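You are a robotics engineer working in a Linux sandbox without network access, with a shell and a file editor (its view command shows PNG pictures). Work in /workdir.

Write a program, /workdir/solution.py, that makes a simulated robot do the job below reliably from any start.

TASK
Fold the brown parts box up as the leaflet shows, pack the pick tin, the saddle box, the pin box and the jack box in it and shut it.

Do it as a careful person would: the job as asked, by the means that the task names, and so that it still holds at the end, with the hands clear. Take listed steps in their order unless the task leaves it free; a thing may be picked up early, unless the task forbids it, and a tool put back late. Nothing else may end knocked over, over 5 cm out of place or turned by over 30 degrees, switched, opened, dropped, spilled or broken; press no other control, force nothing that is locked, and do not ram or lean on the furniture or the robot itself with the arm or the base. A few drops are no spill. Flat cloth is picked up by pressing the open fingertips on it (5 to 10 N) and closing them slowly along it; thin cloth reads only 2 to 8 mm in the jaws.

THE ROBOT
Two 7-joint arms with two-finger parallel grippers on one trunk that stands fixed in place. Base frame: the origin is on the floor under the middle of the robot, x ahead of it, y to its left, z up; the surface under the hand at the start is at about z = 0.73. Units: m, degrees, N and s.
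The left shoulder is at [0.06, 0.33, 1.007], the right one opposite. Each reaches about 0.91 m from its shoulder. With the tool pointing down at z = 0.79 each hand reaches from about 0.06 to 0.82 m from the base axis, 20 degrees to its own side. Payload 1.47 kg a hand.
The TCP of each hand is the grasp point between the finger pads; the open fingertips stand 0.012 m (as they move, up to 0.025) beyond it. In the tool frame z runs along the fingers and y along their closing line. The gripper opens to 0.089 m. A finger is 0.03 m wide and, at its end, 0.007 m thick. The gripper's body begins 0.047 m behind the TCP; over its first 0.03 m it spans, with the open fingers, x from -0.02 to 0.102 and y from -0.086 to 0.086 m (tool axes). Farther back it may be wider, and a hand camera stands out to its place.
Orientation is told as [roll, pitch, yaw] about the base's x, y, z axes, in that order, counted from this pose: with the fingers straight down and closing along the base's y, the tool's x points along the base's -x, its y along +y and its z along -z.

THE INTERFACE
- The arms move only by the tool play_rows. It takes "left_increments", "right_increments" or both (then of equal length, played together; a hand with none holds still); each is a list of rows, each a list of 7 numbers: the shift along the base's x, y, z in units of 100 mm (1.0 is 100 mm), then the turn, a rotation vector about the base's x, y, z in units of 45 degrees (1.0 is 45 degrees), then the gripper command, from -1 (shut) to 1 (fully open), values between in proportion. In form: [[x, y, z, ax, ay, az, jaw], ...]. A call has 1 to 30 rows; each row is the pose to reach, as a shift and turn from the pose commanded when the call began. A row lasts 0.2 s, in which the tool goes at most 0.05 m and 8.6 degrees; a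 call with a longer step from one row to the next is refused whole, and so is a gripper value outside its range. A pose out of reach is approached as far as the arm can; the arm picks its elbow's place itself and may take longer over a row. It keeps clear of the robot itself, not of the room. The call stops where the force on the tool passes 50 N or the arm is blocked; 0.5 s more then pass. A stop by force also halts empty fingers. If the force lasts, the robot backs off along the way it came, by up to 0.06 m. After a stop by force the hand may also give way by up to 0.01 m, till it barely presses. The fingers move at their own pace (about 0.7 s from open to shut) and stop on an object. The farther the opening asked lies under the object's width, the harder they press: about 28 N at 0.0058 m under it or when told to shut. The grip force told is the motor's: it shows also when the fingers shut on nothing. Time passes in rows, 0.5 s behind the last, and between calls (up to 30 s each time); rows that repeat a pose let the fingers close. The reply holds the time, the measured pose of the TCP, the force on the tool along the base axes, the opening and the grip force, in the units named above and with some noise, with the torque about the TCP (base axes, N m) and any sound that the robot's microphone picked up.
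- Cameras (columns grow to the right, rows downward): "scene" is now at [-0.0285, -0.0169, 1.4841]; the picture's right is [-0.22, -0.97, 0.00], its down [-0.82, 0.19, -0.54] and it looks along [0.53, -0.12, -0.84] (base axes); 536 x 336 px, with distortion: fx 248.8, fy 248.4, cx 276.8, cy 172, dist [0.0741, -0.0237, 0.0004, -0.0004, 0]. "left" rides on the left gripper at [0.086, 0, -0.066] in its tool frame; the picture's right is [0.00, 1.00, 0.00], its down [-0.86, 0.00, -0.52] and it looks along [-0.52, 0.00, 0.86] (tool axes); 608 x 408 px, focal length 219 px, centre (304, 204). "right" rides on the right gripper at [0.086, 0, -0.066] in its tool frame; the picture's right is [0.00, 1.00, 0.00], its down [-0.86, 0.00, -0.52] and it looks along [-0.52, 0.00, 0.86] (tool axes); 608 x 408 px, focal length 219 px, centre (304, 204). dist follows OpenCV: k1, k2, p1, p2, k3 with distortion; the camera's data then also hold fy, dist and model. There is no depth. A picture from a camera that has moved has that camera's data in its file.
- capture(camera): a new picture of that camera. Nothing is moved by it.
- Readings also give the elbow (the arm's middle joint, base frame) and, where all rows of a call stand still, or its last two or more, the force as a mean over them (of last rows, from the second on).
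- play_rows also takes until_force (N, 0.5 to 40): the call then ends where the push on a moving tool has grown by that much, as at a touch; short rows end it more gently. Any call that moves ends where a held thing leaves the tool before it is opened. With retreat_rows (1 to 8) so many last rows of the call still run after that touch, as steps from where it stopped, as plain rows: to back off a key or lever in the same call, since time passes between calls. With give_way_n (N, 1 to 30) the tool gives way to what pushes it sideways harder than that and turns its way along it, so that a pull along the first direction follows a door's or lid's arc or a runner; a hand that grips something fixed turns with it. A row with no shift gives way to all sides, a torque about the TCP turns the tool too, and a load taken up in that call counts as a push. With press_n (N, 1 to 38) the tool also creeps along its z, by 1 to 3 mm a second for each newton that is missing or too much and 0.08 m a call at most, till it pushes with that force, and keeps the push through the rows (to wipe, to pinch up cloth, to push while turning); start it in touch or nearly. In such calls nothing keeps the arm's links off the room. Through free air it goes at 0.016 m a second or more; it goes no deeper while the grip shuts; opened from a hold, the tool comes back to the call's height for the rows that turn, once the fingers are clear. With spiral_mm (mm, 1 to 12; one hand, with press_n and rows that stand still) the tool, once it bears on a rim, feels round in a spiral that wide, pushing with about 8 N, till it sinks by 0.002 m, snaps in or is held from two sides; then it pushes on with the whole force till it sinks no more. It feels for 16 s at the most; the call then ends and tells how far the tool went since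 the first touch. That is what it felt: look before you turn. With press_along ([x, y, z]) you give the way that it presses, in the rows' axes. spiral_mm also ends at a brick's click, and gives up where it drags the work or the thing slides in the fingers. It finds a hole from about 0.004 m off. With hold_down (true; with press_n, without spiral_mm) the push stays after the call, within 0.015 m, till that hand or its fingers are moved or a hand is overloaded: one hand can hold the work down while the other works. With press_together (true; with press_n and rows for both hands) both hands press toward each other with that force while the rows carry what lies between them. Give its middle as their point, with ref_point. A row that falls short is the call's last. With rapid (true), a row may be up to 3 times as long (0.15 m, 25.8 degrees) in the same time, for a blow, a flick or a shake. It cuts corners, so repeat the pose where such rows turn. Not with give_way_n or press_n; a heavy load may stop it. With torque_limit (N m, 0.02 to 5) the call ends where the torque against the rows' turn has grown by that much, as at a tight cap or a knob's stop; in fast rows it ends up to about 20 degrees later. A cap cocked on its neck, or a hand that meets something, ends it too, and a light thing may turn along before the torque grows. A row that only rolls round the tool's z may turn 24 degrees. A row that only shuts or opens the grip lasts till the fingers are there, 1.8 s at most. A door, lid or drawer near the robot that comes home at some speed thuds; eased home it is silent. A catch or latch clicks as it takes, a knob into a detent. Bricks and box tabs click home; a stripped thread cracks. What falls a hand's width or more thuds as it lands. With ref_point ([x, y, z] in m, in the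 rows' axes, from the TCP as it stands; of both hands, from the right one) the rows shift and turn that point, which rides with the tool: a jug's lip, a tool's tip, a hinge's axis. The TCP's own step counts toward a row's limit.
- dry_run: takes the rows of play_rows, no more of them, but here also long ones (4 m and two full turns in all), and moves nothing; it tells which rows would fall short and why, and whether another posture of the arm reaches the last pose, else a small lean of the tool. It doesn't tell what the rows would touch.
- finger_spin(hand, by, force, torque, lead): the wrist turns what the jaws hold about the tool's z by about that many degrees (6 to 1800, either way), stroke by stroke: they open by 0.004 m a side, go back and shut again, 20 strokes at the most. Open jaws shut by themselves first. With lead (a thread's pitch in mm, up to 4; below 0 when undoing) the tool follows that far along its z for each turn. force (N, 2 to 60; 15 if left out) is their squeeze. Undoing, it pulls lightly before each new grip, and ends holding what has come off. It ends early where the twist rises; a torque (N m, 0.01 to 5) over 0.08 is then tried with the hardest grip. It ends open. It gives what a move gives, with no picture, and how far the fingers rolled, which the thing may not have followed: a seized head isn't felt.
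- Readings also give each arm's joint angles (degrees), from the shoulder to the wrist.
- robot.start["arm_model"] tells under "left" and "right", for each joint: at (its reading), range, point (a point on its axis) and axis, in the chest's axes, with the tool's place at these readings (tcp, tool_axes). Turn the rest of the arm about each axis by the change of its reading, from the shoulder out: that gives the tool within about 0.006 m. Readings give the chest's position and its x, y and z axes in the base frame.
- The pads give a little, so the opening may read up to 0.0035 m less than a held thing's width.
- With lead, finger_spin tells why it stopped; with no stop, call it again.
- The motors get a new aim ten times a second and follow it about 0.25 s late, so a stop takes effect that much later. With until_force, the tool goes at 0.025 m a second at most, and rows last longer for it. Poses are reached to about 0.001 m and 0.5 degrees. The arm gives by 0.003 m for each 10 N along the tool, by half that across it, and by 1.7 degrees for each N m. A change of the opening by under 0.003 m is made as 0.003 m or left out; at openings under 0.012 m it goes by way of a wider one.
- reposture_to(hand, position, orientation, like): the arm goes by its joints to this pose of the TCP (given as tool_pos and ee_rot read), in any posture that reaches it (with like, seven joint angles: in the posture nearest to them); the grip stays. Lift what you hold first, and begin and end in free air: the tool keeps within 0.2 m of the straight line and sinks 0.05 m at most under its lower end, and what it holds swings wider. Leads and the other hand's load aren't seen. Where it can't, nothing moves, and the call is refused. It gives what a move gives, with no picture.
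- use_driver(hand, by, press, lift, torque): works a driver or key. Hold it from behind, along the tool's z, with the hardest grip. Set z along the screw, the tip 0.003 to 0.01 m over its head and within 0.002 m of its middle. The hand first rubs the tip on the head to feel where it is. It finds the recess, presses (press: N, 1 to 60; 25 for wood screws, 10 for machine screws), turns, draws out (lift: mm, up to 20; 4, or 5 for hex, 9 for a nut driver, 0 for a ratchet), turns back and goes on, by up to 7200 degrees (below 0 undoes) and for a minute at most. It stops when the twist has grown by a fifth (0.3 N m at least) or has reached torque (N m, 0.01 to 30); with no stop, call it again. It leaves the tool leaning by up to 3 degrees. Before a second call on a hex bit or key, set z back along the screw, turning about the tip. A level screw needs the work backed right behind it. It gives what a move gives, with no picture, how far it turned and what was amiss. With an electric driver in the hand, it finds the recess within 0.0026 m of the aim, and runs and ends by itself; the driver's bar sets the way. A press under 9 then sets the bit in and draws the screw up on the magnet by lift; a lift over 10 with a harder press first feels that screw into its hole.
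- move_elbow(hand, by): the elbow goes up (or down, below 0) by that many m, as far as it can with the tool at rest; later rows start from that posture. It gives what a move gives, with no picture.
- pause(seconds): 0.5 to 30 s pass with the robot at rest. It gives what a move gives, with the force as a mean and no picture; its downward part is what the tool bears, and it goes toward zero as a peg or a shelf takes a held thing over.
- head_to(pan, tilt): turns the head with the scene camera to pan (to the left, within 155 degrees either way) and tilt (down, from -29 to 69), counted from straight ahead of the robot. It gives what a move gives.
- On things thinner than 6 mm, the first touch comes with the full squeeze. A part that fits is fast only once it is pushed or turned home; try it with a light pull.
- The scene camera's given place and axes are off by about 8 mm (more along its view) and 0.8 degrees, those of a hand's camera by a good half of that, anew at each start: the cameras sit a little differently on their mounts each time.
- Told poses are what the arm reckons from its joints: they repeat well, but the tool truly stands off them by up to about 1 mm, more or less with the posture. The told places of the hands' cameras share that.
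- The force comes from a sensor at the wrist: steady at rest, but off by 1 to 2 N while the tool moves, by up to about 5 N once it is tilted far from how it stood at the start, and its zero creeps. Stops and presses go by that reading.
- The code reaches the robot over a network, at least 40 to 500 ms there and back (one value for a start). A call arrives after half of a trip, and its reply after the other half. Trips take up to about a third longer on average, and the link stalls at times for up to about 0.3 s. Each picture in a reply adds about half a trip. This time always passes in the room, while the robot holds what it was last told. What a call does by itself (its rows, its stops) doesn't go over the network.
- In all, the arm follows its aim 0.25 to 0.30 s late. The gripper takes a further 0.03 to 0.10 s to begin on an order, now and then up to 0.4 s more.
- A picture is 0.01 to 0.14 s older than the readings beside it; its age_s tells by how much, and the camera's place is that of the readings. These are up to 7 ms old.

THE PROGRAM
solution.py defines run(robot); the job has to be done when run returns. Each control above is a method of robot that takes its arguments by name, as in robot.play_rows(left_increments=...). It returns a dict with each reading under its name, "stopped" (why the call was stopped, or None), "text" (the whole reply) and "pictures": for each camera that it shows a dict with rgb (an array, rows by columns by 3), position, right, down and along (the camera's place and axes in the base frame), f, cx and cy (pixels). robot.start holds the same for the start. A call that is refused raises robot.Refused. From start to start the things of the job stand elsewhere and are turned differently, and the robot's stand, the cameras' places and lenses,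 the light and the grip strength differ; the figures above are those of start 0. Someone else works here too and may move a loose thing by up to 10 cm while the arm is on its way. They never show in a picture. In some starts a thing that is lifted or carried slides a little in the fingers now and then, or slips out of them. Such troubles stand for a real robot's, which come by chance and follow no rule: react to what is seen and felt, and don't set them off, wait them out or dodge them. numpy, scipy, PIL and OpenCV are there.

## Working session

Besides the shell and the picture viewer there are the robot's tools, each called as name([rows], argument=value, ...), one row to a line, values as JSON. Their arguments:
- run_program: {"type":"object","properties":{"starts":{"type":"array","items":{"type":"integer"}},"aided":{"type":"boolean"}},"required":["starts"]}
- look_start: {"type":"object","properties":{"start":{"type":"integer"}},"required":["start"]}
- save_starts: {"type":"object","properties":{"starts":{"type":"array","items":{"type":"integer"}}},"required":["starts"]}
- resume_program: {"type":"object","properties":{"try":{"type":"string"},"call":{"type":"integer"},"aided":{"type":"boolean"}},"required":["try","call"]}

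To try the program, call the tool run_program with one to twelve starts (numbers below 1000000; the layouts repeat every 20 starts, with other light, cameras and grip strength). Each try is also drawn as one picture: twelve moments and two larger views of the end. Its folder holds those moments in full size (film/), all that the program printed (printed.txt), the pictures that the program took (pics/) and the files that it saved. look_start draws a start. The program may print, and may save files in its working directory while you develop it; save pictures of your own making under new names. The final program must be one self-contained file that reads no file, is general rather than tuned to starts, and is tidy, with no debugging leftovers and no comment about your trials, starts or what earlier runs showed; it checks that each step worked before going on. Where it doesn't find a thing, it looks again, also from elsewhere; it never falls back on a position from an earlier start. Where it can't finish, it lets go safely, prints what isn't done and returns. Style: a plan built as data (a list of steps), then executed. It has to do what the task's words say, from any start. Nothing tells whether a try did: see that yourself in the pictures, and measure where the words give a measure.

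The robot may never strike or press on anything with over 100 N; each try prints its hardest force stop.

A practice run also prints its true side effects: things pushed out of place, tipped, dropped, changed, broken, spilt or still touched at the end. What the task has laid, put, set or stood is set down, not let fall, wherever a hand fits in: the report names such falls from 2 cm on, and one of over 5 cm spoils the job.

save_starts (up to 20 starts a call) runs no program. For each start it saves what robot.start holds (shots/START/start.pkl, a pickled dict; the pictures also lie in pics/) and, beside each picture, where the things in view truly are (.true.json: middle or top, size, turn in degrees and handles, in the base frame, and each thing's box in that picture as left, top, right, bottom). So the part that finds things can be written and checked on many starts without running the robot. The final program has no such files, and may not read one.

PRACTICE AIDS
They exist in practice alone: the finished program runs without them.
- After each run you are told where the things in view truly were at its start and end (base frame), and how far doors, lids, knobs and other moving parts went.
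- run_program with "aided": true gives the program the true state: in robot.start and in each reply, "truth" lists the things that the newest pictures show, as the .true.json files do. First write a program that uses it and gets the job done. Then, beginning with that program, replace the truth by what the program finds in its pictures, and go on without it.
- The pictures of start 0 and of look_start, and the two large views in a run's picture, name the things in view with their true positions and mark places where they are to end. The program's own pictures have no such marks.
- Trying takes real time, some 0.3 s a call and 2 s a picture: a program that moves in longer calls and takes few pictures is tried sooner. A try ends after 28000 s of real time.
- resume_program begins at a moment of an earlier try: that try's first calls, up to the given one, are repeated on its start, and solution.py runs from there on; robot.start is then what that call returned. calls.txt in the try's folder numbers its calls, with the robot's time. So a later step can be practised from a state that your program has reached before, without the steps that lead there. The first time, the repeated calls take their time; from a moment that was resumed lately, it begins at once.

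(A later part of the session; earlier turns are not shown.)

run_program(starts=[120,121,122,123,124,125,126,127,128,129])

```text
start 120: the program ran to its end; ended at 1084 s after 524 calls; force stops 0; side effects: none; picture: runs/106_start120/film.png
truly, at the start (base frame, m): brown parts box middle [0.424, 0.0, 0.731], turned -104.0 degrees; pick tin middle [0.458, -0.197, 0.738], turned 12.0 degrees; brown parts box inside top [0.425, -0.001, 0.733], turned -104.0 degrees; saddle box middle [0.362, -0.173, 0.738], turned 10.0 degrees; pin box middle [0.55, -0.21, 0.738], turned -13.0 degrees; jack box middle [0.416, -0.293, 0.739], turned -17.0 degrees; thumb nut middle [0.508, -0.572, 0.896], turned -90.0 degrees; thumb nut middle [0.564, -0.572, 0.896], turned -90.0 degrees; brown parts box back wall middle [0.515, -0.023, 0.731], turned to -0.0 degrees (shut 90.0, open 0.0); brown parts box left back ear middle [0.541, 0.085, 0.731], turned to 0.0 degrees (shut 90.0, open 0.0); valve cage middle [0.536, -0.66, 0.855], turned -90.0 degrees; valve middle [0.536, -0.648, 0.833], turned -90.0 degrees; brown parts box left side middle [0.45, 0.108, 0.731], turned to 0.0 degrees (shut 90.0, open 0.0); brown parts box lid middle [0.601, -0.044, 0.731], turned to -0.0 degrees (shut 90.0, open 0.0); brown parts box left lid wing middle [0.627, 0.053, 0.731], turned to 0.0 degrees (shut 90.0, open 0.0); brown parts box right back ear middle [0.488, -0.13, 0.731], turned to 0.0 degrees (shut 90.0, open 0.0)
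truly, at the end (base frame, m): folded teal t-shirt middle [0.533, 0.533, 0.761], turned -89.0 degrees; brown parts box wall top middle [0.441, -0.105, 0.781], turned to 90.1 degrees (shut 90.0, open 0.0); folded teal t-shirt middle [0.536, 0.537, 0.74], turned -91.0 degrees; brown parts box front wall middle [0.441, -0.108, 0.756], turned to 89.4 degrees (shut 90.0, open 0.0); brown parts box inner wall middle [0.441, -0.101, 0.756], turned to 89.0 degrees (shut 90.0, open 0.0); brown parts box lid flap middle [0.441, -0.097, 0.757], turned to 85.8 degrees (shut 90.0, open 0.0); thumb nut middle [0.508, -0.572, 0.896], turned -90.0 degrees; thumb nut middle [0.564, -0.572, 0.896], turned -90.0 degrees; brown parts box lid middle [0.442, -0.032, 0.779], turned to 93.9 degrees (shut 90.0, open 0.0); brown parts box right side middle [0.528, -0.04, 0.756], turned to 89.5 degrees (shut 90.0, open 0.0); brown parts box right lid wing middle [0.524, -0.035, 0.76], turned to 89.6 degrees (shut 90.0, open 0.0); slide stand middle [0.293, 0.55, 0.759], turned -90.0 degrees; brown parts box left side middle [0.355, -0.038, 0.756], turned to 89.7 degrees (shut 90.0, open 0.0); brown parts box back wall middle [0.442, 0.031, 0.756], turned to 87.5 degrees (shut 90.0, open 0.0); guitar slide middle [0.466, 0.695, 0.76], turned -90.0 degrees; valve middle [0.536, -0.648, 0.833], turned -90.0 degrees
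truly, parts that move: brown parts box back wall turns from 90 (shut) to 0 (open) degrees: -0 at the start, -0.2 to 90.6 on the way, 87.5 at the end; brown parts box left back ear turns from 90 (shut) to 0 (open) degrees: 0 at the start, -37.2 to 150 on the way, 89.4 at the end; brown parts box left side turns from 90 (shut) to 0 (open) degrees: 0 at the start, 0 to 150.7 on the way, 89.7 at the end; brown parts box lid turns from 90 (shut) to 0 (open) degrees: -0 at the start, -0.3 to 93.9 on the way, 93.9 at the end; brown parts box left lid wing turns from 90 (shut) to 0 (open) degrees: 0 at the start, 0 to 156.6 on the way, 90.5 at the end; brown parts box right back ear turns from 90 (shut) to 0 (open) degrees: 0 at the start, -31 to 147.4 on the way, 89.4 at the end; brown parts box left front ear turns from 90 (shut) to 0 (open) degrees: -0 at the start, -36.8 to 138.3 on the way, 89.6 at the end; brown parts box right side turns from 90 (shut) to 0 (open) degrees: 0 at the start, 0 to 149.1 on the way, 89.5 at the end
crease the wall top: the fingertip has met the card's edge
The box is folded, packed and shut.

start 121: the program ran to its end; ended at 1006 s after 482 calls; force stops 0; side effects: none; picture: runs/106_start121/film.png
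truly, at the start (base frame, m): brown parts box middle [0.481, 0.037, 0.732], turned -60.0 degrees; pick tin middle [0.571, -0.25, 0.738], turned -93.0 degrees; brown parts box inside top [0.483, 0.038, 0.733], turned -60.0 degrees; saddle box middle [0.619, -0.321, 0.738], turned -168.0 degrees; pin box middle [0.548, -0.131, 0.738], turned 57.0 degrees; jack box middle [0.715, -0.15, 0.739], turned 170.0 degrees; brown parts box left side middle [0.425, 0.133, 0.732], turned to -0.0 degrees (shut 90.0, open 0.0); brown parts box left back ear middle [0.506, 0.18, 0.732], turned to -0.0 degrees (shut 90.0, open 0.0); brown parts box back wall middle [0.562, 0.084, 0.732], turned to -0.1 degrees (shut 90.0, open 0.0); brown parts box left front ear middle [0.343, 0.085, 0.732], turned to -0.0 degrees (shut 90.0, open 0.0); brown parts box front wall middle [0.4, -0.01, 0.732], turned to -0.0 degrees (shut 90.0, open 0.0); brown parts box wall top middle [0.376, -0.025, 0.732], turned to 0.0 degrees (shut 90.0, open 0.0); brown parts box inner wall middle [0.353, -0.038, 0.732], turned to 0.0 degrees (shut 90.0, open 0.0); brown parts box right side middle [0.538, -0.059, 0.732], turned to -0.0 degrees (shut 90.0, open 0.0); brown parts box left lid wing middle [0.59, 0.217, 0.731], turned to 0.0 degrees (shut 90.0, open 0.0); brown parts box lid middle [0.639, 0.129, 0.731], turned to 0.1 degrees (shut 90.0, open 0.0)
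truly, at the end (base frame, m): folded teal t-shirt middle [0.633, 0.483, 0.761], turned -89.0 degrees; brown parts box wall top middle [0.442, -0.099, 0.781], turned to 87.9 degrees (shut 90.0, open 0.0); folded teal t-shirt middle [0.636, 0.487, 0.74], turned -91.0 degrees; slide stand middle [0.393, 0.5, 0.759], turned -90.0 degrees; brown parts box front wall middle [0.442, -0.102, 0.756], turned to 89.4 degrees (shut 90.0, open 0.0); brown parts box inner wall middle [0.442, -0.095, 0.757], turned to 91.3 degrees (shut 90.0, open 0.0); brown parts box lid flap middle [0.442, -0.09, 0.759], turned to 86.5 degrees (shut 90.0, open 0.0); brown parts box lid middle [0.443, -0.026, 0.78], turned to 93.1 degrees (shut 90.0, open 0.0); brown parts box right lid wing middle [0.526, -0.03, 0.761], turned to 89.4 degrees (shut 90.0, open 0.0); brown parts box right side middle [0.53, -0.035, 0.756], turned to 89.8 degrees (shut 90.0, open 0.0); brass slide middle [0.509, 0.645, 0.76], turned -90.0 degrees; guitar slide middle [0.566, 0.645, 0.76], turned -90.0 degrees; guitar slide middle [0.452, 0.645, 0.76], turned -90.0 degrees; brown parts box left lid wing middle [0.362, -0.026, 0.761], turned to 90.8 degrees (shut 90.0, open 0.0); guitar slide middle [0.395, 0.645, 0.76], turned -90.0 degrees; thumb nut middle [0.608, -0.622, 0.896], turned -90.0 degrees
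truly, parts that move: brown parts box left side turns from 90 (shut) to 0 (open) degrees: -0 at the start, -0 to 148.9 on the way, 89.6 at the end; brown parts box left back ear turns from 90 (shut) to 0 (open) degrees: -0 at the start, -30 to 148.4 on the way, 89.4 at the end; brown parts box back wall turns from 90 (shut) to 0 (open) degrees: -0.1 at the start, -0.2 to 90.7 on the way, 87.4 at the end; brown parts box left front ear turns from 90 (shut) to 0 (open) degrees: -0 at the start, -29.5 to 139.3 on the way, 89.6 at the end; brown parts box front wall turns from 90 (shut) to 0 (open) degrees: -0 at the start, -0 to 90.6 on the way, 89.4 at the end; brown parts box wall top turns from 90 (shut) to 0 (open) degrees: 0 at the start, 0 to 88.9 on the way, 87.9 at the end; brown parts box inner wall turns from 90 (shut) to 0 (open) degrees: 0 at the start, -2.2 to 111.3 on the way, 91.3 at the end; brown parts box right side turns from 90 (shut) to 0 (open) degrees: -0 at the start, -0 to 148.9 on the way, 89.8 at the end
The box is folded, packed and shut.

start 122: the program ran to its end; ended at 1087 s after 527 calls; force stops 0; side effects: none; picture: runs/106_start122/film.png
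truly, at the start (base frame, m): brown parts box middle [0.51, 0.143, 0.732], turned 163.0 degrees; pick tin middle [0.446, -0.224, 0.738], turned -94.0 degrees; brown parts box inside top [0.51, 0.142, 0.733], turned 163.0 degrees; saddle box middle [0.641, -0.04, 0.738], turned -161.0 degrees; pin box middle [0.634, -0.183, 0.738], turned 136.0 degrees; jack box middle [0.531, -0.339, 0.739], turned -15.0 degrees; brown parts box right side middle [0.404, 0.176, 0.732], turned to -0.0 degrees (shut 90.0, open 0.0); brown parts box back wall middle [0.483, 0.054, 0.732], turned to -0.1 degrees (shut 90.0, open 0.0); brown parts box right back ear middle [0.377, 0.087, 0.732], turned to -0.0 degrees (shut 90.0, open 0.0); brown parts box lid flap middle [0.432, -0.111, 0.731], turned to -0.0 degrees (shut 90.0, open 0.0); brown parts box front wall middle [0.538, 0.233, 0.732], turned to -0.0 degrees (shut 90.0, open 0.0); brown parts box right front ear middle [0.432, 0.267, 0.732], turned to -0.0 degrees (shut 90.0, open 0.0); brown parts box right lid wing middle [0.36, -0.004, 0.731], turned to 0.0 degrees (shut 90.0, open 0.0); brown parts box lid middle [0.457, -0.031, 0.731], turned to 0.1 degrees (shut 90.0, open 0.0); brown parts box wall top middle [0.546, 0.26, 0.732], turned to 0.0 degrees (shut 90.0, open 0.0); brown parts box left side middle [0.617, 0.111, 0.732], turned to -0.0 degrees (shut 90.0, open 0.0)
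truly, at the end (base frame, m): brown parts box wall top middle [0.442, -0.101, 0.781], turned to 89.3 degrees (shut 90.0, open 0.0); folded teal t-shirt middle [0.633, 0.533, 0.761], turned -89.0 degrees; brown parts box front wall middle [0.442, -0.104, 0.756], turned to 89.4 degrees (shut 90.0, open 0.0); brown parts box inner wall middle [0.442, -0.097, 0.756], turned to 89.9 degrees (shut 90.0, open 0.0); brown parts box lid flap middle [0.442, -0.093, 0.758], turned to 86.9 degrees (shut 90.0, open 0.0); folded teal t-shirt middle [0.636, 0.537, 0.74], turned -91.0 degrees; slide stand middle [0.393, 0.55, 0.759], turned -90.0 degrees; thumb nut middle [0.608, -0.572, 0.896], turned -90.0 degrees; brown parts box lid middle [0.444, -0.028, 0.779], turned to 92.9 degrees (shut 90.0, open 0.0); brown parts box right lid wing middle [0.526, -0.033, 0.761], turned to 89.0 degrees (shut 90.0, open 0.0); brown parts box right side middle [0.531, -0.037, 0.756], turned to 89.3 degrees (shut 90.0, open 0.0); thumb nut middle [0.664, -0.572, 0.896], turned -90.0 degrees; brown parts box left side middle [0.357, -0.033, 0.756], turned to 89.7 degrees (shut 90.0, open 0.0); brass slide middle [0.509, 0.695, 0.76], turned -90.0 degrees; guitar slide middle [0.566, 0.695, 0.76], turned -90.0 degrees; guitar slide middle [0.452, 0.695, 0.76], turned -90.0 degrees
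truly, parts that move: brown parts box right side turns from 90 (shut) to 0 (open) degrees: -0 at the start, -0 to 147.7 on the way, 89.3 at the end; brown parts box back wall turns from 90 (shut) to 0 (open) degrees: -0.1 at the start, -0.2 to 90.7 on the way, 88 at the end; brown parts box right back ear turns from 90 (shut) to 0 (open) degrees: -0 at the start, -27.1 to 147.6 on the way, 89.4 at the end; brown parts box lid flap turns from 90 (shut) to 0 (open) degrees: -0 at the start, -0 to 106.9 on the way, 86.9 at the end; brown parts box front wall turns from 90 (shut) to 0 (open) degrees: -0 at the start, -0 to 90.5 on the way, 89.4 at the end; brown parts box right front ear turns from 90 (shut) to 0 (open) degrees: -0 at the start, -26.7 to 132.4 on the way, 89.6 at the end; brown parts box right lid wing turns from 90 (shut) to 0 (open) degrees: 0 at the start, 0 to 153.7 on the way, 89 at the end; brown parts box lid turns from 90 (shut) to 0 (open) degrees: 0.1 at the start, -0.1 to 92.9 on the way, 92.9 at the end
set the pin box aside: the pin box is not in the fingers
raise the first side: the card is not between the fingers
The box is folded, packed and shut.

start 123: the program ran to its end; ended at 1027 s after 521 calls; force stops 0; side effects: none; picture: runs/106_start123/film.png
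truly, at the start (base frame, m): brown parts box middle [0.388, 0.218, 0.731], turned -88.0 degrees; pick tin middle [0.485, -0.063, 0.738], turned -58.0 degrees; brown parts box inside top [0.389, 0.218, 0.733], turned -88.0 degrees; saddle box middle [0.35, -0.012, 0.738], turned 65.0 degrees; pin box middle [0.524, 0.032, 0.738], turned -9.0 degrees; jack box middle [0.635, -0.019, 0.739], turned 46.0 degrees; brown parts box back wall middle [0.481, 0.221, 0.731], turned to -0.0 degrees (shut 90.0, open 0.0); brown parts box left side middle [0.384, 0.329, 0.731], turned to 0.0 degrees (shut 90.0, open 0.0); brown parts box front wall middle [0.294, 0.214, 0.731], turned to -0.0 degrees (shut 90.0, open 0.0); brown parts box right side middle [0.392, 0.107, 0.731], turned to 0.0 degrees (shut 90.0, open 0.0); brown parts box left back ear middle [0.477, 0.332, 0.731], turned to 0.0 degrees (shut 90.0, open 0.0); brown parts box right back ear middle [0.485, 0.11, 0.731], turned to 0.0 degrees (shut 90.0, open 0.0); brown parts box wall top middle [0.266, 0.213, 0.731], turned to -0.0 degrees (shut 90.0, open 0.0); brown parts box left front ear middle [0.289, 0.325, 0.731], turned to -0.0 degrees (shut 90.0, open 0.0); brown parts box right front ear middle [0.297, 0.103, 0.731], turned to -0.0 degrees (shut 90.0, open 0.0); brown parts box lid middle [0.57, 0.224, 0.731], turned to -0.0 degrees (shut 90.0, open 0.0)
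truly, at the end (base frame, m): thumb nut middle [0.508, -0.472, 0.896], turned -90.0 degrees; thumb nut middle [0.564, -0.472, 0.896], turned -90.0 degrees; brown parts box wall top middle [0.437, -0.105, 0.781], turned to 88.7 degrees (shut 90.0, open 0.0); brown parts box front wall middle [0.437, -0.108, 0.756], turned to 89.4 degrees (shut 90.0, open 0.0); brown parts box inner wall middle [0.438, -0.101, 0.757], turned to 90.5 degrees (shut 90.0, open 0.0); brown parts box lid flap middle [0.438, -0.097, 0.758], turned to 86.2 degrees (shut 90.0, open 0.0); valve middle [0.536, -0.548, 0.833], turned -90.0 degrees; valve cage middle [0.536, -0.56, 0.855], turned -90.0 degrees; brown parts box lid middle [0.439, -0.032, 0.779], turned to 93.5 degrees (shut 90.0, open 0.0); brown parts box right side middle [0.525, -0.041, 0.756], turned to 89.4 degrees (shut 90.0, open 0.0); brown parts box right lid wing middle [0.521, -0.036, 0.761], turned to 89.4 degrees (shut 90.0, open 0.0); folded teal t-shirt middle [0.533, 0.633, 0.761], turned -89.0 degrees; valve amp middle [0.562, -0.56, 0.814], turned -90.0 degrees; burnt valve middle [0.536, -0.606, 0.833], turned -90.0 degrees; folded teal t-shirt middle [0.536, 0.637, 0.74], turned -91.0 degrees; brown parts box left lid wing middle [0.356, -0.033, 0.761], turned to 89.0 degrees (shut 90.0, open 0.0)
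truly, parts that move: brown parts box back wall turns from 90 (shut) to 0 (open) degrees: -0 at the start, -0.2 to 90.8 on the way, 87.5 at the end; brown parts box left side turns from 90 (shut) to 0 (open) degrees: 0 at the start, 0 to 149 on the way, 89.9 at the end; brown parts box front wall turns from 90 (shut) to 0 (open) degrees: -0 at the start, -0 to 90.5 on the way, 89.4 at the end; brown parts box right side turns from 90 (shut) to 0 (open) degrees: 0 at the start, 0 to 149.9 on the way, 89.4 at the end; brown parts box left back ear turns from 90 (shut) to 0 (open) degrees: 0 at the start, -30.6 to 150.3 on the way, 89.4 at the end; brown parts box right back ear turns from 90 (shut) to 0 (open) degrees: 0 at the start, -33.9 to 146.8 on the way, 89.4 at the end; brown parts box wall top turns from 90 (shut) to 0 (open) degrees: -0 at the start, -0 to 91.8 on the way, 88.7 at the end; brown parts box left front ear turns from 90 (shut) to 0 (open) degrees: -0 at the start, -30 to 138.5 on the way, 89.6 at the end
pack the pin box: stopped in row 8 (right hand): the held thing left the tool; the commanded pose is now the measured one
pack the pin box: stopped in row 9 (right hand): the held thing left the tool; the commanded pose is now the measured one
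The box is folded, packed and shut.

start 124: the program ran to its end; ended at 1015 s after 499 calls; force stops 0; side effects: none; picture: runs/106_start124/film.png
truly, at the start (base frame, m): brown parts box middle [0.526, 0.233, 0.732], turned -46.0 degrees; pick tin middle [0.672, -0.031, 0.738], turned 162.0 degrees; brown parts box inside top [0.527, 0.234, 0.733], turned -46.0 degrees; saddle box middle [0.774, 0.04, 0.738], turned -88.0 degrees; pin box middle [0.665, 0.05, 0.738], turned 87.0 degrees; jack box middle [0.754, -0.162, 0.739], turned 108.0 degrees; brown parts box front wall middle [0.458, 0.168, 0.732], turned to -0.0 degrees (shut 90.0, open 0.0); brown parts box left side middle [0.449, 0.313, 0.732], turned to -0.0 degrees (shut 90.0, open 0.0); brown parts box left front ear middle [0.38, 0.247, 0.732], turned to -0.0 degrees (shut 90.0, open 0.0); brown parts box wall top middle [0.438, 0.149, 0.732], turned to 0.0 degrees (shut 90.0, open 0.0); brown parts box inner wall middle [0.419, 0.13, 0.732], turned to 0.0 degrees (shut 90.0, open 0.0); brown parts box back wall middle [0.593, 0.298, 0.732], turned to -0.1 degrees (shut 90.0, open 0.0); brown parts box left back ear middle [0.516, 0.378, 0.732], turned to -0.0 degrees (shut 90.0, open 0.0); brown parts box right side middle [0.603, 0.153, 0.732], turned to -0.0 degrees (shut 90.0, open 0.0); brown parts box right front ear middle [0.535, 0.087, 0.732], turned to -0.0 degrees (shut 90.0, open 0.0); brown parts box right back ear middle [0.67, 0.218, 0.732], turned to -0.0 degrees (shut 90.0, open 0.0)
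truly, at the end (base frame, m): thumb nut middle [0.658, -0.472, 0.896], turned -90.0 degrees; brown parts box wall top middle [0.48, -0.104, 0.781], turned to 89.3 degrees (shut 90.0, open 0.0); brown parts box front wall middle [0.48, -0.107, 0.756], turned to 89.4 degrees (shut 90.0, open 0.0); brown parts box inner wall middle [0.48, -0.1, 0.756], turned to 89.9 degrees (shut 90.0, open 0.0); brown parts box lid flap middle [0.48, -0.096, 0.759], turned to 86.4 degrees (shut 90.0, open 0.0); brown parts box lid middle [0.481, -0.031, 0.78], turned to 93.2 degrees (shut 90.0, open 0.0); valve middle [0.686, -0.548, 0.833], turned -90.0 degrees; brown parts box right lid wing middle [0.563, -0.035, 0.761], turned to 89.3 degrees (shut 90.0, open 0.0); brown parts box right side middle [0.567, -0.039, 0.756], turned to 89.3 degrees (shut 90.0, open 0.0); valve cage middle [0.686, -0.56, 0.855], turned -90.0 degrees; folded teal t-shirt middle [0.683, 0.633, 0.761], turned -89.0 degrees; brown parts box left lid wing middle [0.399, -0.033, 0.761], turned to 89.8 degrees (shut 90.0, open 0.0); brown parts box left side middle [0.394, -0.037, 0.756], turned to 89.4 degrees (shut 90.0, open 0.0); burnt valve middle [0.686, -0.606, 0.833], turned -90.0 degrees; slide stand middle [0.443, 0.65, 0.759], turned -90.0 degrees; folded teal t-shirt middle [0.686, 0.637, 0.74], turned -91.0 degrees
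truly, parts that move: brown parts box front wall turns from 90 (shut) to 0 (open) degrees: -0 at the start, -0 to 90.6 on the way, 89.4 at the end; brown parts box left side turns from 90 (shut) to 0 (open) degrees: -0 at the start, -0 to 148.7 on the way, 89.4 at the end; brown parts box left front ear turns from 90 (shut) to 0 (open) degrees: -0 at the start, -28.9 to 139.2 on the way, 89.6 at the end; brown parts box wall top turns from 90 (shut) to 0 (open) degrees: 0 at the start, 0 to 97.2 on the way, 89.3 at the end; brown parts box inner wall turns from 90 (shut) to 0 (open) degrees: 0 at the start, -2.2 to 108.2 on the way, 89.9 at the end; brown parts box back wall turns from 90 (shut) to 0 (open) degrees: -0.1 at the start, -0.2 to 90.6 on the way, 87.5 at the end; brown parts box left back ear turns from 90 (shut) to 0 (open) degrees: -0 at the start, -29.5 to 149.9 on the way, 89.4 at the end; brown parts box right side turns from 90 (shut) to 0 (open) degrees: -0 at the start, -0 to 148.4 on the way, 89.3 at the end
The box is folded, packed and shut.

start 125: the program ran to its end; ended at 1200 s after 507 calls; force stops 0; side effects: none; picture: runs/106_start125/film.png
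truly, at the start (base frame, m): brown parts box middle [0.533, 0.09, 0.732], turned 129.0 degrees; pick tin middle [0.677, -0.077, 0.738], turned -44.0 degrees; brown parts box inside top [0.532, 0.089, 0.733], turned 129.0 degrees; saddle box middle [0.559, -0.241, 0.738], turned -107.0 degrees; pin box middle [0.424, -0.285, 0.738], turned 132.0 degrees; jack box middle [0.527, -0.152, 0.739], turned -133.0 degrees; brown parts box right side middle [0.464, 0.176, 0.732], turned to -0.0 degrees (shut 90.0, open 0.0); brown parts box right back ear middle [0.391, 0.118, 0.732], turned to -0.0 degrees (shut 90.0, open 0.0); brown parts box back wall middle [0.46, 0.031, 0.732], turned to -0.1 degrees (shut 90.0, open 0.0); brown parts box right front ear middle [0.537, 0.236, 0.732], turned to -0.0 degrees (shut 90.0, open 0.0); brown parts box right lid wing middle [0.326, 0.052, 0.731], turned to 0.0 degrees (shut 90.0, open 0.0); brown parts box lid middle [0.392, -0.025, 0.731], turned to 0.1 degrees (shut 90.0, open 0.0); brown parts box front wall middle [0.606, 0.149, 0.732], turned to -0.0 degrees (shut 90.0, open 0.0); brown parts box wall top middle [0.628, 0.166, 0.732], turned to 0.0 degrees (shut 90.0, open 0.0); brown parts box left lid wing middle [0.452, -0.105, 0.731], turned to 0.0 degrees (shut 90.0, open 0.0); brown parts box left side middle [0.603, 0.003, 0.732], turned to -0.0 degrees (shut 90.0, open 0.0)
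truly, at the end (base frame, m): brown parts box wall top middle [0.439, -0.105, 0.781], turned to 88.4 degrees (shut 90.0, open 0.0); folded teal t-shirt middle [0.583, 0.533, 0.761], turned -89.0 degrees; brown parts box front wall middle [0.439, -0.108, 0.756], turned to 89.4 degrees (shut 90.0, open 0.0); brown parts box inner wall middle [0.439, -0.101, 0.757], turned to 90.8 degrees (shut 90.0, open 0.0); brown parts box lid flap middle [0.439, -0.096, 0.757], turned to 85.7 degrees (shut 90.0, open 0.0); folded teal t-shirt middle [0.586, 0.537, 0.74], turned -91.0 degrees; thumb nut middle [0.558, -0.572, 0.896], turned -90.0 degrees; thumb nut middle [0.614, -0.572, 0.896], turned -90.0 degrees; brown parts box lid middle [0.44, -0.032, 0.779], turned to 94.0 degrees (shut 90.0, open 0.0); brown parts box right side middle [0.527, -0.04, 0.756], turned to 89.6 degrees (shut 90.0, open 0.0); brown parts box right lid wing middle [0.522, -0.035, 0.76], turned to 89.7 degrees (shut 90.0, open 0.0); slide stand middle [0.343, 0.55, 0.759], turned -90.0 degrees; brown parts box left lid wing middle [0.358, -0.033, 0.76], turned to 89.9 degrees (shut 90.0, open 0.0); brown parts box left side middle [0.354, -0.038, 0.756], turned to 90.0 degrees (shut 90.0, open 0.0); guitar slide middle [0.516, 0.695, 0.76], turned -90.0 degrees; brass slide middle [0.459, 0.695, 0.76], turned -90.0 degrees
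truly, parts that move: brown parts box right side turns from 90 (shut) to 0 (open) degrees: -0 at the start, -0 to 148.2 on the way, 89.6 at the end; brown parts box right back ear turns from 90 (shut) to 0 (open) degrees: -0 at the start, -27.8 to 147.1 on the way, 89.4 at the end; brown parts box back wall turns from 90 (shut) to 0 (open) degrees: -0.1 at the start, -0.1 to 90.6 on the way, 87.5 at the end; brown parts box right front ear turns from 90 (shut) to 0 (open) degrees: -0 at the start, -27.8 to 135.4 on the way, 89.6 at the end; brown parts box right lid wing turns from 90 (shut) to 0 (open) degrees: 0 at the start, 0 to 156.7 on the way, 89.7 at the end; brown parts box lid turns from 90 (shut) to 0 (open) degrees: 0.1 at the start, -0.2 to 94 on the way, 94 at the end; brown parts box front wall turns from 90 (shut) to 0 (open) degrees: -0 at the start, -0 to 90.5 on the way, 89.4 at the end; brown parts box wall top turns from 90 (shut) to 0 (open) degrees: 0 at the start, 0 to 92.6 on the way, 88.4 at the end
set the pin box aside: the pin box is not in the fingers
The box is folded, packed and shut.

start 126: the program ran to its end; ended at 1078 s after 508 calls; force stops 0; side effects: none; picture: runs/106_start126/film.png
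truly, at the start (base frame, m): brown parts box middle [0.489, 0.095, 0.732], turned -36.0 degrees; pick tin middle [0.64, -0.226, 0.738], turned 153.0 degrees; brown parts box inside top [0.49, 0.097, 0.733], turned -36.0 degrees; saddle box middle [0.458, -0.271, 0.738], turned -74.0 degrees; pin box middle [0.318, -0.098, 0.738], turned 40.0 degrees; jack box middle [0.539, -0.227, 0.739], turned 20.0 degrees; thumb nut middle [0.508, -0.572, 0.896], turned -90.0 degrees; thumb nut middle [0.564, -0.572, 0.896], turned -90.0 degrees; brown parts box left front ear middle [0.343, 0.084, 0.732], turned to -0.0 degrees (shut 90.0, open 0.0); brown parts box left side middle [0.399, 0.161, 0.732], turned to -0.0 degrees (shut 90.0, open 0.0); valve middle [0.536, -0.648, 0.833], turned -90.0 degrees; valve cage middle [0.536, -0.66, 0.855], turned -90.0 degrees; brown parts box front wall middle [0.434, 0.019, 0.732], turned to -0.0 degrees (shut 90.0, open 0.0); brown parts box wall top middle [0.417, -0.003, 0.732], turned to 0.0 degrees (shut 90.0, open 0.0); brown parts box inner wall middle [0.401, -0.025, 0.732], turned to 0.0 degrees (shut 90.0, open 0.0); brown parts box right front ear middle [0.523, -0.047, 0.732], turned to -0.0 degrees (shut 90.0, open 0.0)
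truly, at the end (base frame, m): folded teal t-shirt middle [0.533, 0.533, 0.761], turned -89.0 degrees; brown parts box wall top middle [0.44, -0.103, 0.781], turned to 89.4 degrees (shut 90.0, open 0.0); folded teal t-shirt middle [0.536, 0.537, 0.74], turned -91.0 degrees; brown parts box front wall middle [0.44, -0.107, 0.756], turned to 89.4 degrees (shut 90.0, open 0.0); brown parts box inner wall middle [0.44, -0.099, 0.756], turned to 89.8 degrees (shut 90.0, open 0.0); brown parts box lid flap middle [0.44, -0.095, 0.758], turned to 85.9 degrees (shut 90.0, open 0.0); thumb nut middle [0.508, -0.572, 0.896], turned -90.0 degrees; thumb nut middle [0.564, -0.572, 0.896], turned -90.0 degrees; brown parts box lid middle [0.441, -0.03, 0.779], turned to 93.8 degrees (shut 90.0, open 0.0); brown parts box right side middle [0.528, -0.039, 0.756], turned to 89.7 degrees (shut 90.0, open 0.0); brown parts box right lid wing middle [0.523, -0.034, 0.761], turned to 89.6 degrees (shut 90.0, open 0.0); brown parts box left lid wing middle [0.36, -0.031, 0.761], turned to 91.2 degrees (shut 90.0, open 0.0); slide stand middle [0.293, 0.55, 0.759], turned -90.0 degrees; brown parts box left side middle [0.355, -0.036, 0.756], turned to 89.8 degrees (shut 90.0, open 0.0); guitar slide middle [0.466, 0.695, 0.76], turned -90.0 degrees; brown parts box back wall middle [0.442, 0.033, 0.756], turned to 87.5 degrees (shut 90.0, open 0.0)
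truly, parts that move: brown parts box left front ear turns from 90 (shut) to 0 (open) degrees: -0 at the start, -30.2 to 137.9 on the way, 89.6 at the end; brown parts box left side turns from 90 (shut) to 0 (open) degrees: -0 at the start, -0 to 149.1 on the way, 89.8 at the end; brown parts box front wall turns from 90 (shut) to 0 (open) degrees: -0 at the start, -0.1 to 90.5 on the way, 89.4 at the end; brown parts box wall top turns from 90 (shut) to 0 (open) degrees: 0 at the start, 0 to 93 on the way, 89.4 at the end; brown parts box inner wall turns from 90 (shut) to 0 (open) degrees: 0 at the start, -1.9 to 110.3 on the way, 89.8 at the end; brown parts box right front ear turns from 90 (shut) to 0 (open) degrees: -0 at the start, -29.7 to 135.1 on the way, 89.6 at the end; brown parts box left lid wing turns from 90 (shut) to 0 (open) degrees: 0 at the start, 0 to 157.6 on the way, 91.2 at the end; brown parts box left back ear turns from 90 (shut) to 0 (open) degrees: -0 at the start, -30.7 to 149.6 on the way, 89.4 at the end
pack the saddle box: stopped in row 7 (right hand): the held thing left the tool; the commanded pose is now the measured one
The box is folded, packed and shut.

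start 127: the program ran to its end; ended at 1181 s after 503 calls; force stops 0; side effects: none; picture: runs/106_start127/film.png
truly, at the start (base frame, m): brown parts box middle [0.569, 0.121, 0.731], turned -111.0 degrees; pick tin middle [0.503, -0.252, 0.738], turned -68.0 degrees; brown parts box inside top [0.571, 0.12, 0.733], turned -111.0 degrees; saddle box middle [0.741, -0.188, 0.738], turned -144.0 degrees; pin box middle [0.565, -0.158, 0.738], turned 6.0 degrees; jack box middle [0.468, -0.11, 0.739], turned -125.0 degrees; brown parts box right front ear middle [0.44, 0.052, 0.731], turned to -0.0 degrees (shut 90.0, open 0.0); brown parts box front wall middle [0.482, 0.155, 0.731], turned to -0.0 degrees (shut 90.0, open 0.0); brown parts box wall top middle [0.456, 0.165, 0.731], turned to -0.0 degrees (shut 90.0, open 0.0); brown parts box inner wall middle [0.43, 0.175, 0.731], turned to -0.0 degrees (shut 90.0, open 0.0); brown parts box right side middle [0.529, 0.018, 0.731], turned to 0.0 degrees (shut 90.0, open 0.0); brown parts box left front ear middle [0.521, 0.259, 0.731], turned to -0.0 degrees (shut 90.0, open 0.0); brown parts box left side middle [0.61, 0.225, 0.731], turned to 0.0 degrees (shut 90.0, open 0.0); brown parts box right back ear middle [0.615, -0.016, 0.731], turned to 0.0 degrees (shut 90.0, open 0.0); brown parts box back wall middle [0.656, 0.087, 0.731], turned to -0.0 degrees (shut 90.0, open 0.0); brown parts box left back ear middle [0.696, 0.19, 0.731], turned to 0.0 degrees (shut 90.0, open 0.0)
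truly, at the end (base frame, m): brown parts box wall top middle [0.445, -0.1, 0.781], turned to 89.1 degrees (shut 90.0, open 0.0); folded teal t-shirt middle [0.633, 0.533, 0.761], turned -89.0 degrees; brown parts box front wall middle [0.445, -0.103, 0.756], turned to 89.4 degrees (shut 90.0, open 0.0); brown parts box lid flap middle [0.445, -0.091, 0.761], turned to 87.2 degrees (shut 90.0, open 0.0); brown parts box inner wall middle [0.445, -0.096, 0.756], turned to 90.1 degrees (shut 90.0, open 0.0); folded teal t-shirt middle [0.636, 0.537, 0.74], turned -91.0 degrees; thumb nut middle [0.608, -0.572, 0.896], turned -90.0 degrees; slide stand middle [0.393, 0.55, 0.759], turned -90.0 degrees; brown parts box lid middle [0.446, -0.026, 0.781], turned to 92.4 degrees (shut 90.0, open 0.0); brown parts box right lid wing middle [0.528, -0.03, 0.762], turned to 89.4 degrees (shut 90.0, open 0.0); brown parts box right side middle [0.532, -0.034, 0.756], turned to 89.5 degrees (shut 90.0, open 0.0); thumb nut middle [0.664, -0.572, 0.896], turned -90.0 degrees; brown parts box left lid wing middle [0.364, -0.029, 0.762], turned to 90.3 degrees (shut 90.0, open 0.0); brown parts box left side middle [0.359, -0.033, 0.756], turned to 89.9 degrees (shut 90.0, open 0.0); brass slide middle [0.509, 0.695, 0.76], turned -90.0 degrees; guitar slide middle [0.566, 0.695, 0.76], turned -90.0 degrees
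truly, parts that move: brown parts box right front ear turns from 90 (shut) to 0 (open) degrees: -0 at the start, -29.1 to 135.6 on the way, 89.6 at the end; brown parts box front wall turns from 90 (shut) to 0 (open) degrees: -0 at the start, -0 to 90.5 on the way, 89.4 at the end; brown parts box wall top turns from 90 (shut) to 0 (open) degrees: -0 at the start, -0 to 89.8 on the way, 89.1 at the end; brown parts box inner wall turns from 90 (shut) to 0 (open) degrees: -0 at the start, -1.7 to 109.5 on the way, 90.1 at the end; brown parts box right side turns from 90 (shut) to 0 (open) degrees: 0 at the start, 0 to 148.8 on the way, 89.5 at the end; brown parts box left front ear turns from 90 (shut) to 0 (open) degrees: -0 at the start, -29.5 to 137.6 on the way, 89.6 at the end; brown parts box left side turns from 90 (shut) to 0 (open) degrees: 0 at the start, 0 to 148.9 on the way, 89.9 at the end; brown parts box right back ear turns from 90 (shut) to 0 (open) degrees: 0 at the start, -29.6 to 149.6 on the way, 89.4 at the end
The box is folded, packed and shut.

start 128: the program ran to its end; ended at 1048 s after 525 calls; force stops 1, the hardest at 50 N; side effects: none; picture: runs/106_start128/film.png
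truly, at the start (base frame, m): brown parts box middle [0.365, 0.145, 0.732], turned -45.0 degrees; pick tin middle [0.482, -0.04, 0.738], turned 28.0 degrees; brown parts box inside top [0.367, 0.146, 0.733], turned -45.0 degrees; saddle box middle [0.579, -0.193, 0.738], turned -82.0 degrees; pin box middle [0.569, 0.005, 0.738], turned 90.0 degrees; jack box middle [0.352, -0.156, 0.739], turned -95.0 degrees; brown parts box back wall middle [0.432, 0.211, 0.732], turned to -0.1 degrees (shut 90.0, open 0.0); brown parts box right back ear middle [0.51, 0.132, 0.732], turned to -0.0 degrees (shut 90.0, open 0.0); brown parts box right side middle [0.444, 0.066, 0.732], turned to -0.0 degrees (shut 90.0, open 0.0); brown parts box lid middle [0.495, 0.273, 0.731], turned to 0.1 degrees (shut 90.0, open 0.0); brown parts box left back ear middle [0.354, 0.289, 0.732], turned to -0.0 degrees (shut 90.0, open 0.0); brown parts box right lid wing middle [0.568, 0.204, 0.731], turned to 0.0 degrees (shut 90.0, open 0.0); brown parts box left side middle [0.287, 0.224, 0.732], turned to -0.0 degrees (shut 90.0, open 0.0); brown parts box front wall middle [0.299, 0.079, 0.732], turned to -0.0 degrees (shut 90.0, open 0.0); brown parts box left lid wing middle [0.426, 0.346, 0.731], turned to 0.0 degrees (shut 90.0, open 0.0); brown parts box right front ear middle [0.376, -0.001, 0.732], turned to -0.0 degrees (shut 90.0, open 0.0)
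truly, at the end (base frame, m): thumb nut middle [0.508, -0.472, 0.896], turned -90.0 degrees; thumb nut middle [0.564, -0.472, 0.896], turned -90.0 degrees; brown parts box wall top middle [0.436, -0.104, 0.781], turned to 88.1 degrees (shut 90.0, open 0.0); brown parts box front wall middle [0.436, -0.107, 0.756], turned to 89.4 degrees (shut 90.0, open 0.0); brown parts box inner wall middle [0.436, -0.1, 0.757], turned to 91.0 degrees (shut 90.0, open 0.0); valve middle [0.536, -0.548, 0.833], turned -90.0 degrees; valve cage middle [0.536, -0.56, 0.855], turned -90.0 degrees; brown parts box right side middle [0.525, -0.042, 0.756], turned to 89.8 degrees (shut 90.0, open 0.0); brown parts box right lid wing middle [0.521, -0.037, 0.76], turned to 89.3 degrees (shut 90.0, open 0.0); brown parts box lid middle [0.439, -0.031, 0.778], turned to 94.6 degrees (shut 90.0, open 0.0); folded teal t-shirt middle [0.533, 0.633, 0.761], turned -89.0 degrees; valve amp middle [0.562, -0.56, 0.814], turned -90.0 degrees; folded teal t-shirt middle [0.536, 0.637, 0.74], turned -91.0 degrees; burnt valve middle [0.536, -0.606, 0.833], turned -90.0 degrees; brown parts box left side middle [0.352, -0.035, 0.756], turned to 89.7 degrees (shut 90.0, open 0.0); thumb nut middle [0.508, -0.648, 0.896], turned -90.0 degrees
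truly, parts that move: brown parts box back wall turns from 90 (shut) to 0 (open) degrees: -0.1 at the start, -0.6 to 90.8 on the way, 87.5 at the end; brown parts box right back ear turns from 90 (shut) to 0 (open) degrees: -0 at the start, -42.1 to 147.9 on the way, 89.4 at the end; brown parts box right side turns from 90 (shut) to 0 (open) degrees: -0 at the start, -0 to 151.9 on the way, 89.8 at the end; brown parts box lid turns from 90 (shut) to 0 (open) degrees: 0.1 at the start, -0.2 to 94.6 on the way, 94.6 at the end; brown parts box left back ear turns from 90 (shut) to 0 (open) degrees: -0 at the start, -33.6 to 149.3 on the way, 89.4 at the end; brown parts box right lid wing turns from 90 (shut) to 0 (open) degrees: 0 at the start, 0 to 158.2 on the way, 89.3 at the end; brown parts box left side turns from 90 (shut) to 0 (open) degrees: -0 at the start, -0 to 149.8 on the way, 89.7 at the end; brown parts box front wall turns from 90 (shut) to 0 (open) degrees: -0 at the start, -0 to 90.5 on the way, 89.4 at the end
raise the first side: stopped in row 11 (left hand): the force on the tool passed its limit at 50 N (the readings are from after the stop); the commanded pose is now the measured one
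The box is folded, packed and shut.

start 129: the program ran to its end; ended at 1070 s after 512 calls; force stops 0; side effects: none; picture: runs/106_start129/film.png
truly, at the start (base frame, m): brown parts box middle [0.461, 0.208, 0.732], turned 53.0 degrees; pick tin middle [0.43, -0.11, 0.738], turned -93.0 degrees; brown parts box inside top [0.46, 0.209, 0.733], turned 53.0 degrees; saddle box middle [0.522, -0.253, 0.738], turned -178.0 degrees; pin box middle [0.74, 0.011, 0.738], turned 177.0 degrees; jack box middle [0.548, -0.08, 0.739], turned -140.0 degrees; brown parts box front wall middle [0.536, 0.151, 0.732], turned to -0.0 degrees (shut 90.0, open 0.0); brown parts box wall top middle [0.558, 0.134, 0.732], turned to 0.0 degrees (shut 90.0, open 0.0); brown parts box inner wall middle [0.58, 0.118, 0.732], turned to 0.0 degrees (shut 90.0, open 0.0); brown parts box left side middle [0.394, 0.119, 0.732], turned to -0.0 degrees (shut 90.0, open 0.0); brown parts box left front ear middle [0.47, 0.062, 0.732], turned to -0.0 degrees (shut 90.0, open 0.0); brown parts box right side middle [0.528, 0.296, 0.732], turned to -0.0 degrees (shut 90.0, open 0.0); brown parts box right front ear middle [0.604, 0.239, 0.732], turned to -0.0 degrees (shut 90.0, open 0.0); brown parts box back wall middle [0.386, 0.264, 0.732], turned to -0.1 degrees (shut 90.0, open 0.0); brown parts box left back ear middle [0.32, 0.175, 0.732], turned to -0.0 degrees (shut 90.0, open 0.0); brown parts box right back ear middle [0.453, 0.352, 0.732], turned to -0.0 degrees (shut 90.0, open 0.0)
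truly, at the end (base frame, m): thumb nut middle [0.608, -0.522, 0.896], turned -90.0 degrees; brown parts box wall top middle [0.444, -0.104, 0.781], turned to 89.9 degrees (shut 90.0, open 0.0); brown parts box front wall middle [0.444, -0.108, 0.756], turned to 89.4 degrees (shut 90.0, open 0.0); thumb nut middle [0.664, -0.522, 0.896], turned -90.0 degrees; brown parts box inner wall middle [0.444, -0.101, 0.756], turned to 89.2 degrees (shut 90.0, open 0.0); brown parts box lid flap middle [0.444, -0.096, 0.758], turned to 86.2 degrees (shut 90.0, open 0.0); folded teal t-shirt middle [0.633, 0.583, 0.761], turned -89.0 degrees; brown parts box lid middle [0.444, -0.031, 0.779], turned to 93.5 degrees (shut 90.0, open 0.0); brown parts box right side middle [0.531, -0.039, 0.756], turned to 89.4 degrees (shut 90.0, open 0.0); brown parts box right lid wing middle [0.526, -0.035, 0.761], turned to 89.6 degrees (shut 90.0, open 0.0); folded teal t-shirt middle [0.636, 0.587, 0.74], turned -91.0 degrees; slide stand middle [0.393, 0.6, 0.759], turned -90.0 degrees; brown parts box left lid wing middle [0.363, -0.033, 0.761], turned to 90.5 degrees (shut 90.0, open 0.0); valve middle [0.636, -0.598, 0.833], turned -90.0 degrees; brown parts box left side middle [0.358, -0.038, 0.756], turned to 89.4 degrees (shut 90.0, open 0.0); valve cage middle [0.636, -0.61, 0.855], turned -90.0 degrees
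truly, parts that move: brown parts box front wall turns from 90 (shut) to 0 (open) degrees: -0 at the start, -0 to 90.6 on the way, 89.4 at the end; brown parts box wall top turns from 90 (shut) to 0 (open) degrees: 0 at the start, 0 to 96.8 on the way, 89.9 at the end; brown parts box inner wall turns from 90 (shut) to 0 (open) degrees: 0 at the start, -2.8 to 104.6 on the way, 89.2 at the end; brown parts box left side turns from 90 (shut) to 0 (open) degrees: -0 at the start, -0 to 148.3 on the way, 89.4 at the end; brown parts box left front ear turns from 90 (shut) to 0 (open) degrees: -0 at the start, -27.8 to 138.5 on the way, 89.6 at the end; brown parts box right side turns from 90 (shut) to 0 (open) degrees: -0 at the start, -0 to 148.2 on the way, 89.4 at the end; brown parts box right front ear turns from 90 (shut) to 0 (open) degrees: -0 at the start, -27.8 to 138.1 on the way, 89.6 at the end; brown parts box back wall turns from 90 (shut) to 0 (open) degrees: -0.1 at the start, -0.2 to 90.6 on the way, 87.6 at the end
The box is folded, packed and shut.
```

```bash
cd /workdir && cp -r src src_106 && cp solution.py solution_106.txt
ls runs/106_start123 runs/106_start123/film; ls runs/106_start123/pics | tail -30; tail -45 runs/106_start123/calls.txt | cut -c1-110
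```

```text
runs/106_start123:
calls.txt
film
film.png
pics
printed.txt
solution.py

runs/106_start123/film:
00_0s.png
01_48s.png
02_124s.png
03_187s.png
04_314s.png
05_429s.png
06_542s.png
07_638s.png
08_774s.png
09_879s.png
10_987s.png
11_1027s.png
506_right.json
506_right.png
508_right.json
508_right.png
513_left.json
513_left.png
521_scene.json
521_scene.png
522_left.json
522_left.png
523_right.json
523_right.png
525_right.json
525_right.png
530_left.json
530_left.png
538_scene.json
538_scene.png
539_left.json
539_left.png
540_right.json
540_right.png
542_scene.json
542_scene.png
559_scene.json
559_scene.png
560_left.json
560_left.png
561_right.json
561_right.png
477 946.2 s play_rows
478 947.5 s play_rows
479 951.2 s play_rows
480 952.4 s reposture_to
481 952.6 s capture
482 952.8 s capture
483 953.0 s capture
484 961.0 s play_rows
485 961.2 s capture
486 962.7 s play_rows
487 964.3 s play_rows
488 965.6 s play_rows
489 969.0 s play_rows
490 969.2 s capture
491 970.9 s play_rows
492 972.0 s play_rows
493 973.7 s play_rows
494 974.8 s play_rows
495 976.1 s play_rows
496 979.8 s play_rows
497 981.0 s reposture_to
498 981.2 s capture
499 981.4 s capture
500 981.6 s capture
501 987.3 s play_rows
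502 987.5 s capture
503 989.4 s play_rows
504 990.7 s play_rows
505 994.9 s play_rows
506 996.5 s play_rows
507 999.4 s play_rows
508 1002.3 s play_rows
509 1003.8 s play_rows
510 1005.2 s play_rows
511 1007.1 s play_rows
512 1008.3 s play_rows
513 1009.3 s play_rows
514 1011.0 s play_rows
515 1017.6 s pause
516 1021.1 s play_rows
517 1025.0 s play_rows
518 1026.3 s reposture_to
519 1026.4 s capture
520 1026.7 s capture
521 1026.9 s capture
```

View /workdir/runs/106_start123/film.png

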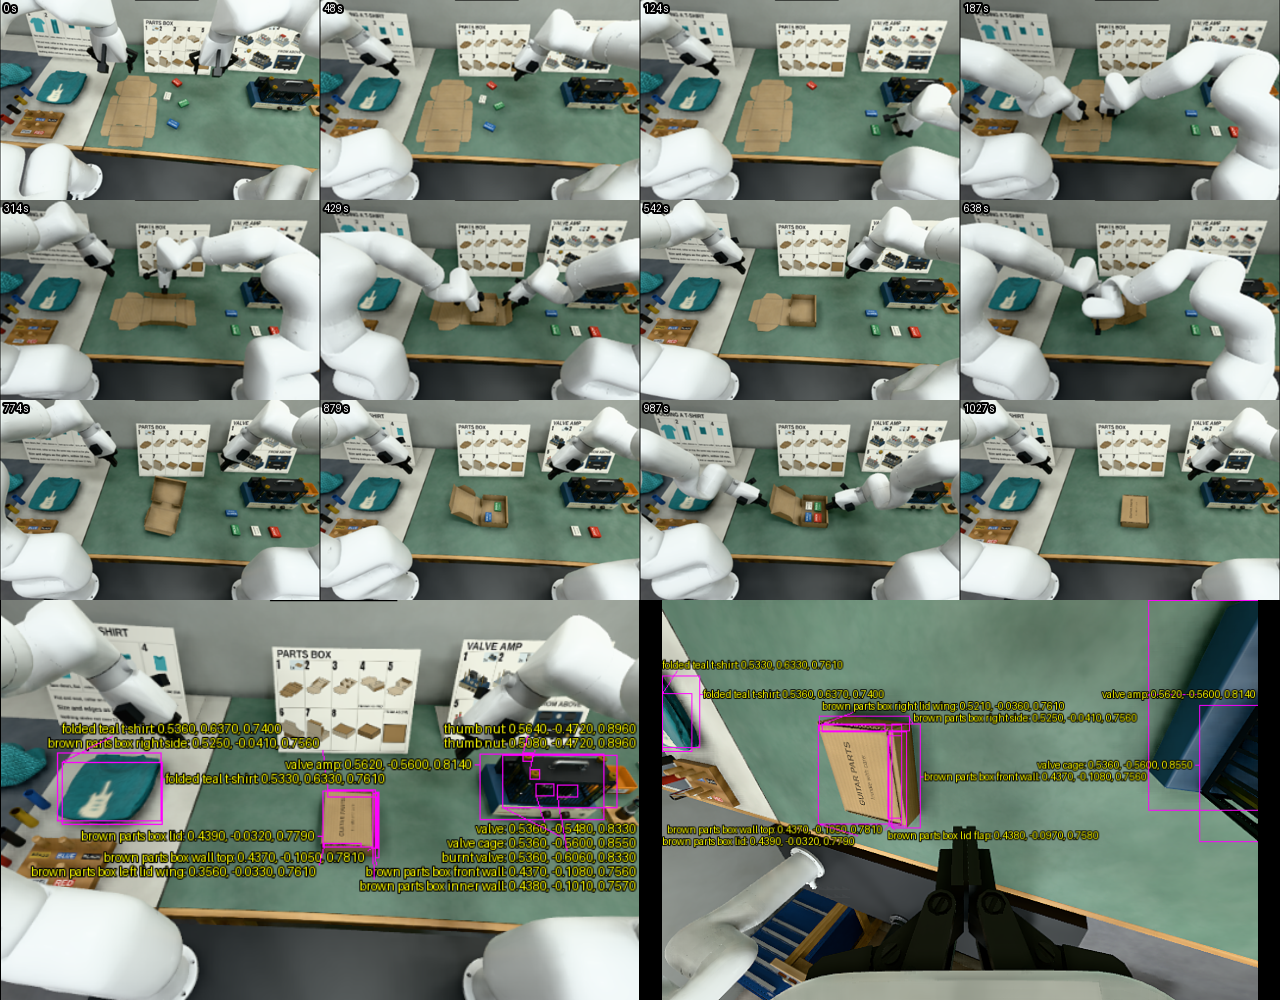

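```bash
cd /workdir && cat > t28.py <<'E'
import glob,json,sys,os
import numpy as np, cv2
run=sys.argv[1]
def crop(f,pt,half):
    d=json.load(open(f[:-4]+'.json')); im=cv2.imread(f)
    loc=np.array([d['right'],d['down'],d['along']])@(np.array(pt)-np.array(d['position']))
    u,v=loc[:2]/loc[2]*d['f']+(d['cx'],d['cy'])
    return cv2.resize(cv2.getRectSubPix(im,(2*half,2*half),(float(u),float(v))),(260,260),interpolation=cv2.INTER_CUBIC)
tiles=[]
for d in sorted(glob.glob(f'runs/{run}_*')):
    R=sorted(glob.glob(d+'/pics/*_right.png'),key=lambda f:int(os.path.basename(f).split('_')[0]))
    S=sorted(glob.glob(d+'/pics/*_scene.png'),key=lambda f:int(os.path.basename(f).split('_')[0]))
    a=crop(S[-3],(0.45,-0.02,0.75),42); b=crop(R[-1],(0.45,-0.035,0.76),85)
    cv2.putText(a,d[-3:],(4,20),0,0.7,(255,255,255),2)
    tiles.append(np.vstack([a,b]))
while len(tiles)%5: tiles.append(np.zeros_like(tiles[0]))
cv2.imwrite(f'v/packed_{run}.png',np.vstack([np.hstack(tiles[i:i+5]) for i in range(0,len(tiles),5)]))
E
python3 t28.py 106; for d in runs/106_*; do cmp -s $d/solution.py solution.py && echo -n "same "; done; echo; for d in runs/106_*; do echo $d $(grep -ciE "thud" $d/calls.txt); done
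```

```text
same same same same same same same same same same 
runs/106_start120 0
runs/106_start121 0
runs/106_start122 0
runs/106_start123 0
runs/106_start124 0
runs/106_start125 0
runs/106_start126 0
runs/106_start127 0
runs/106_start128 0
runs/106_start129 0
```

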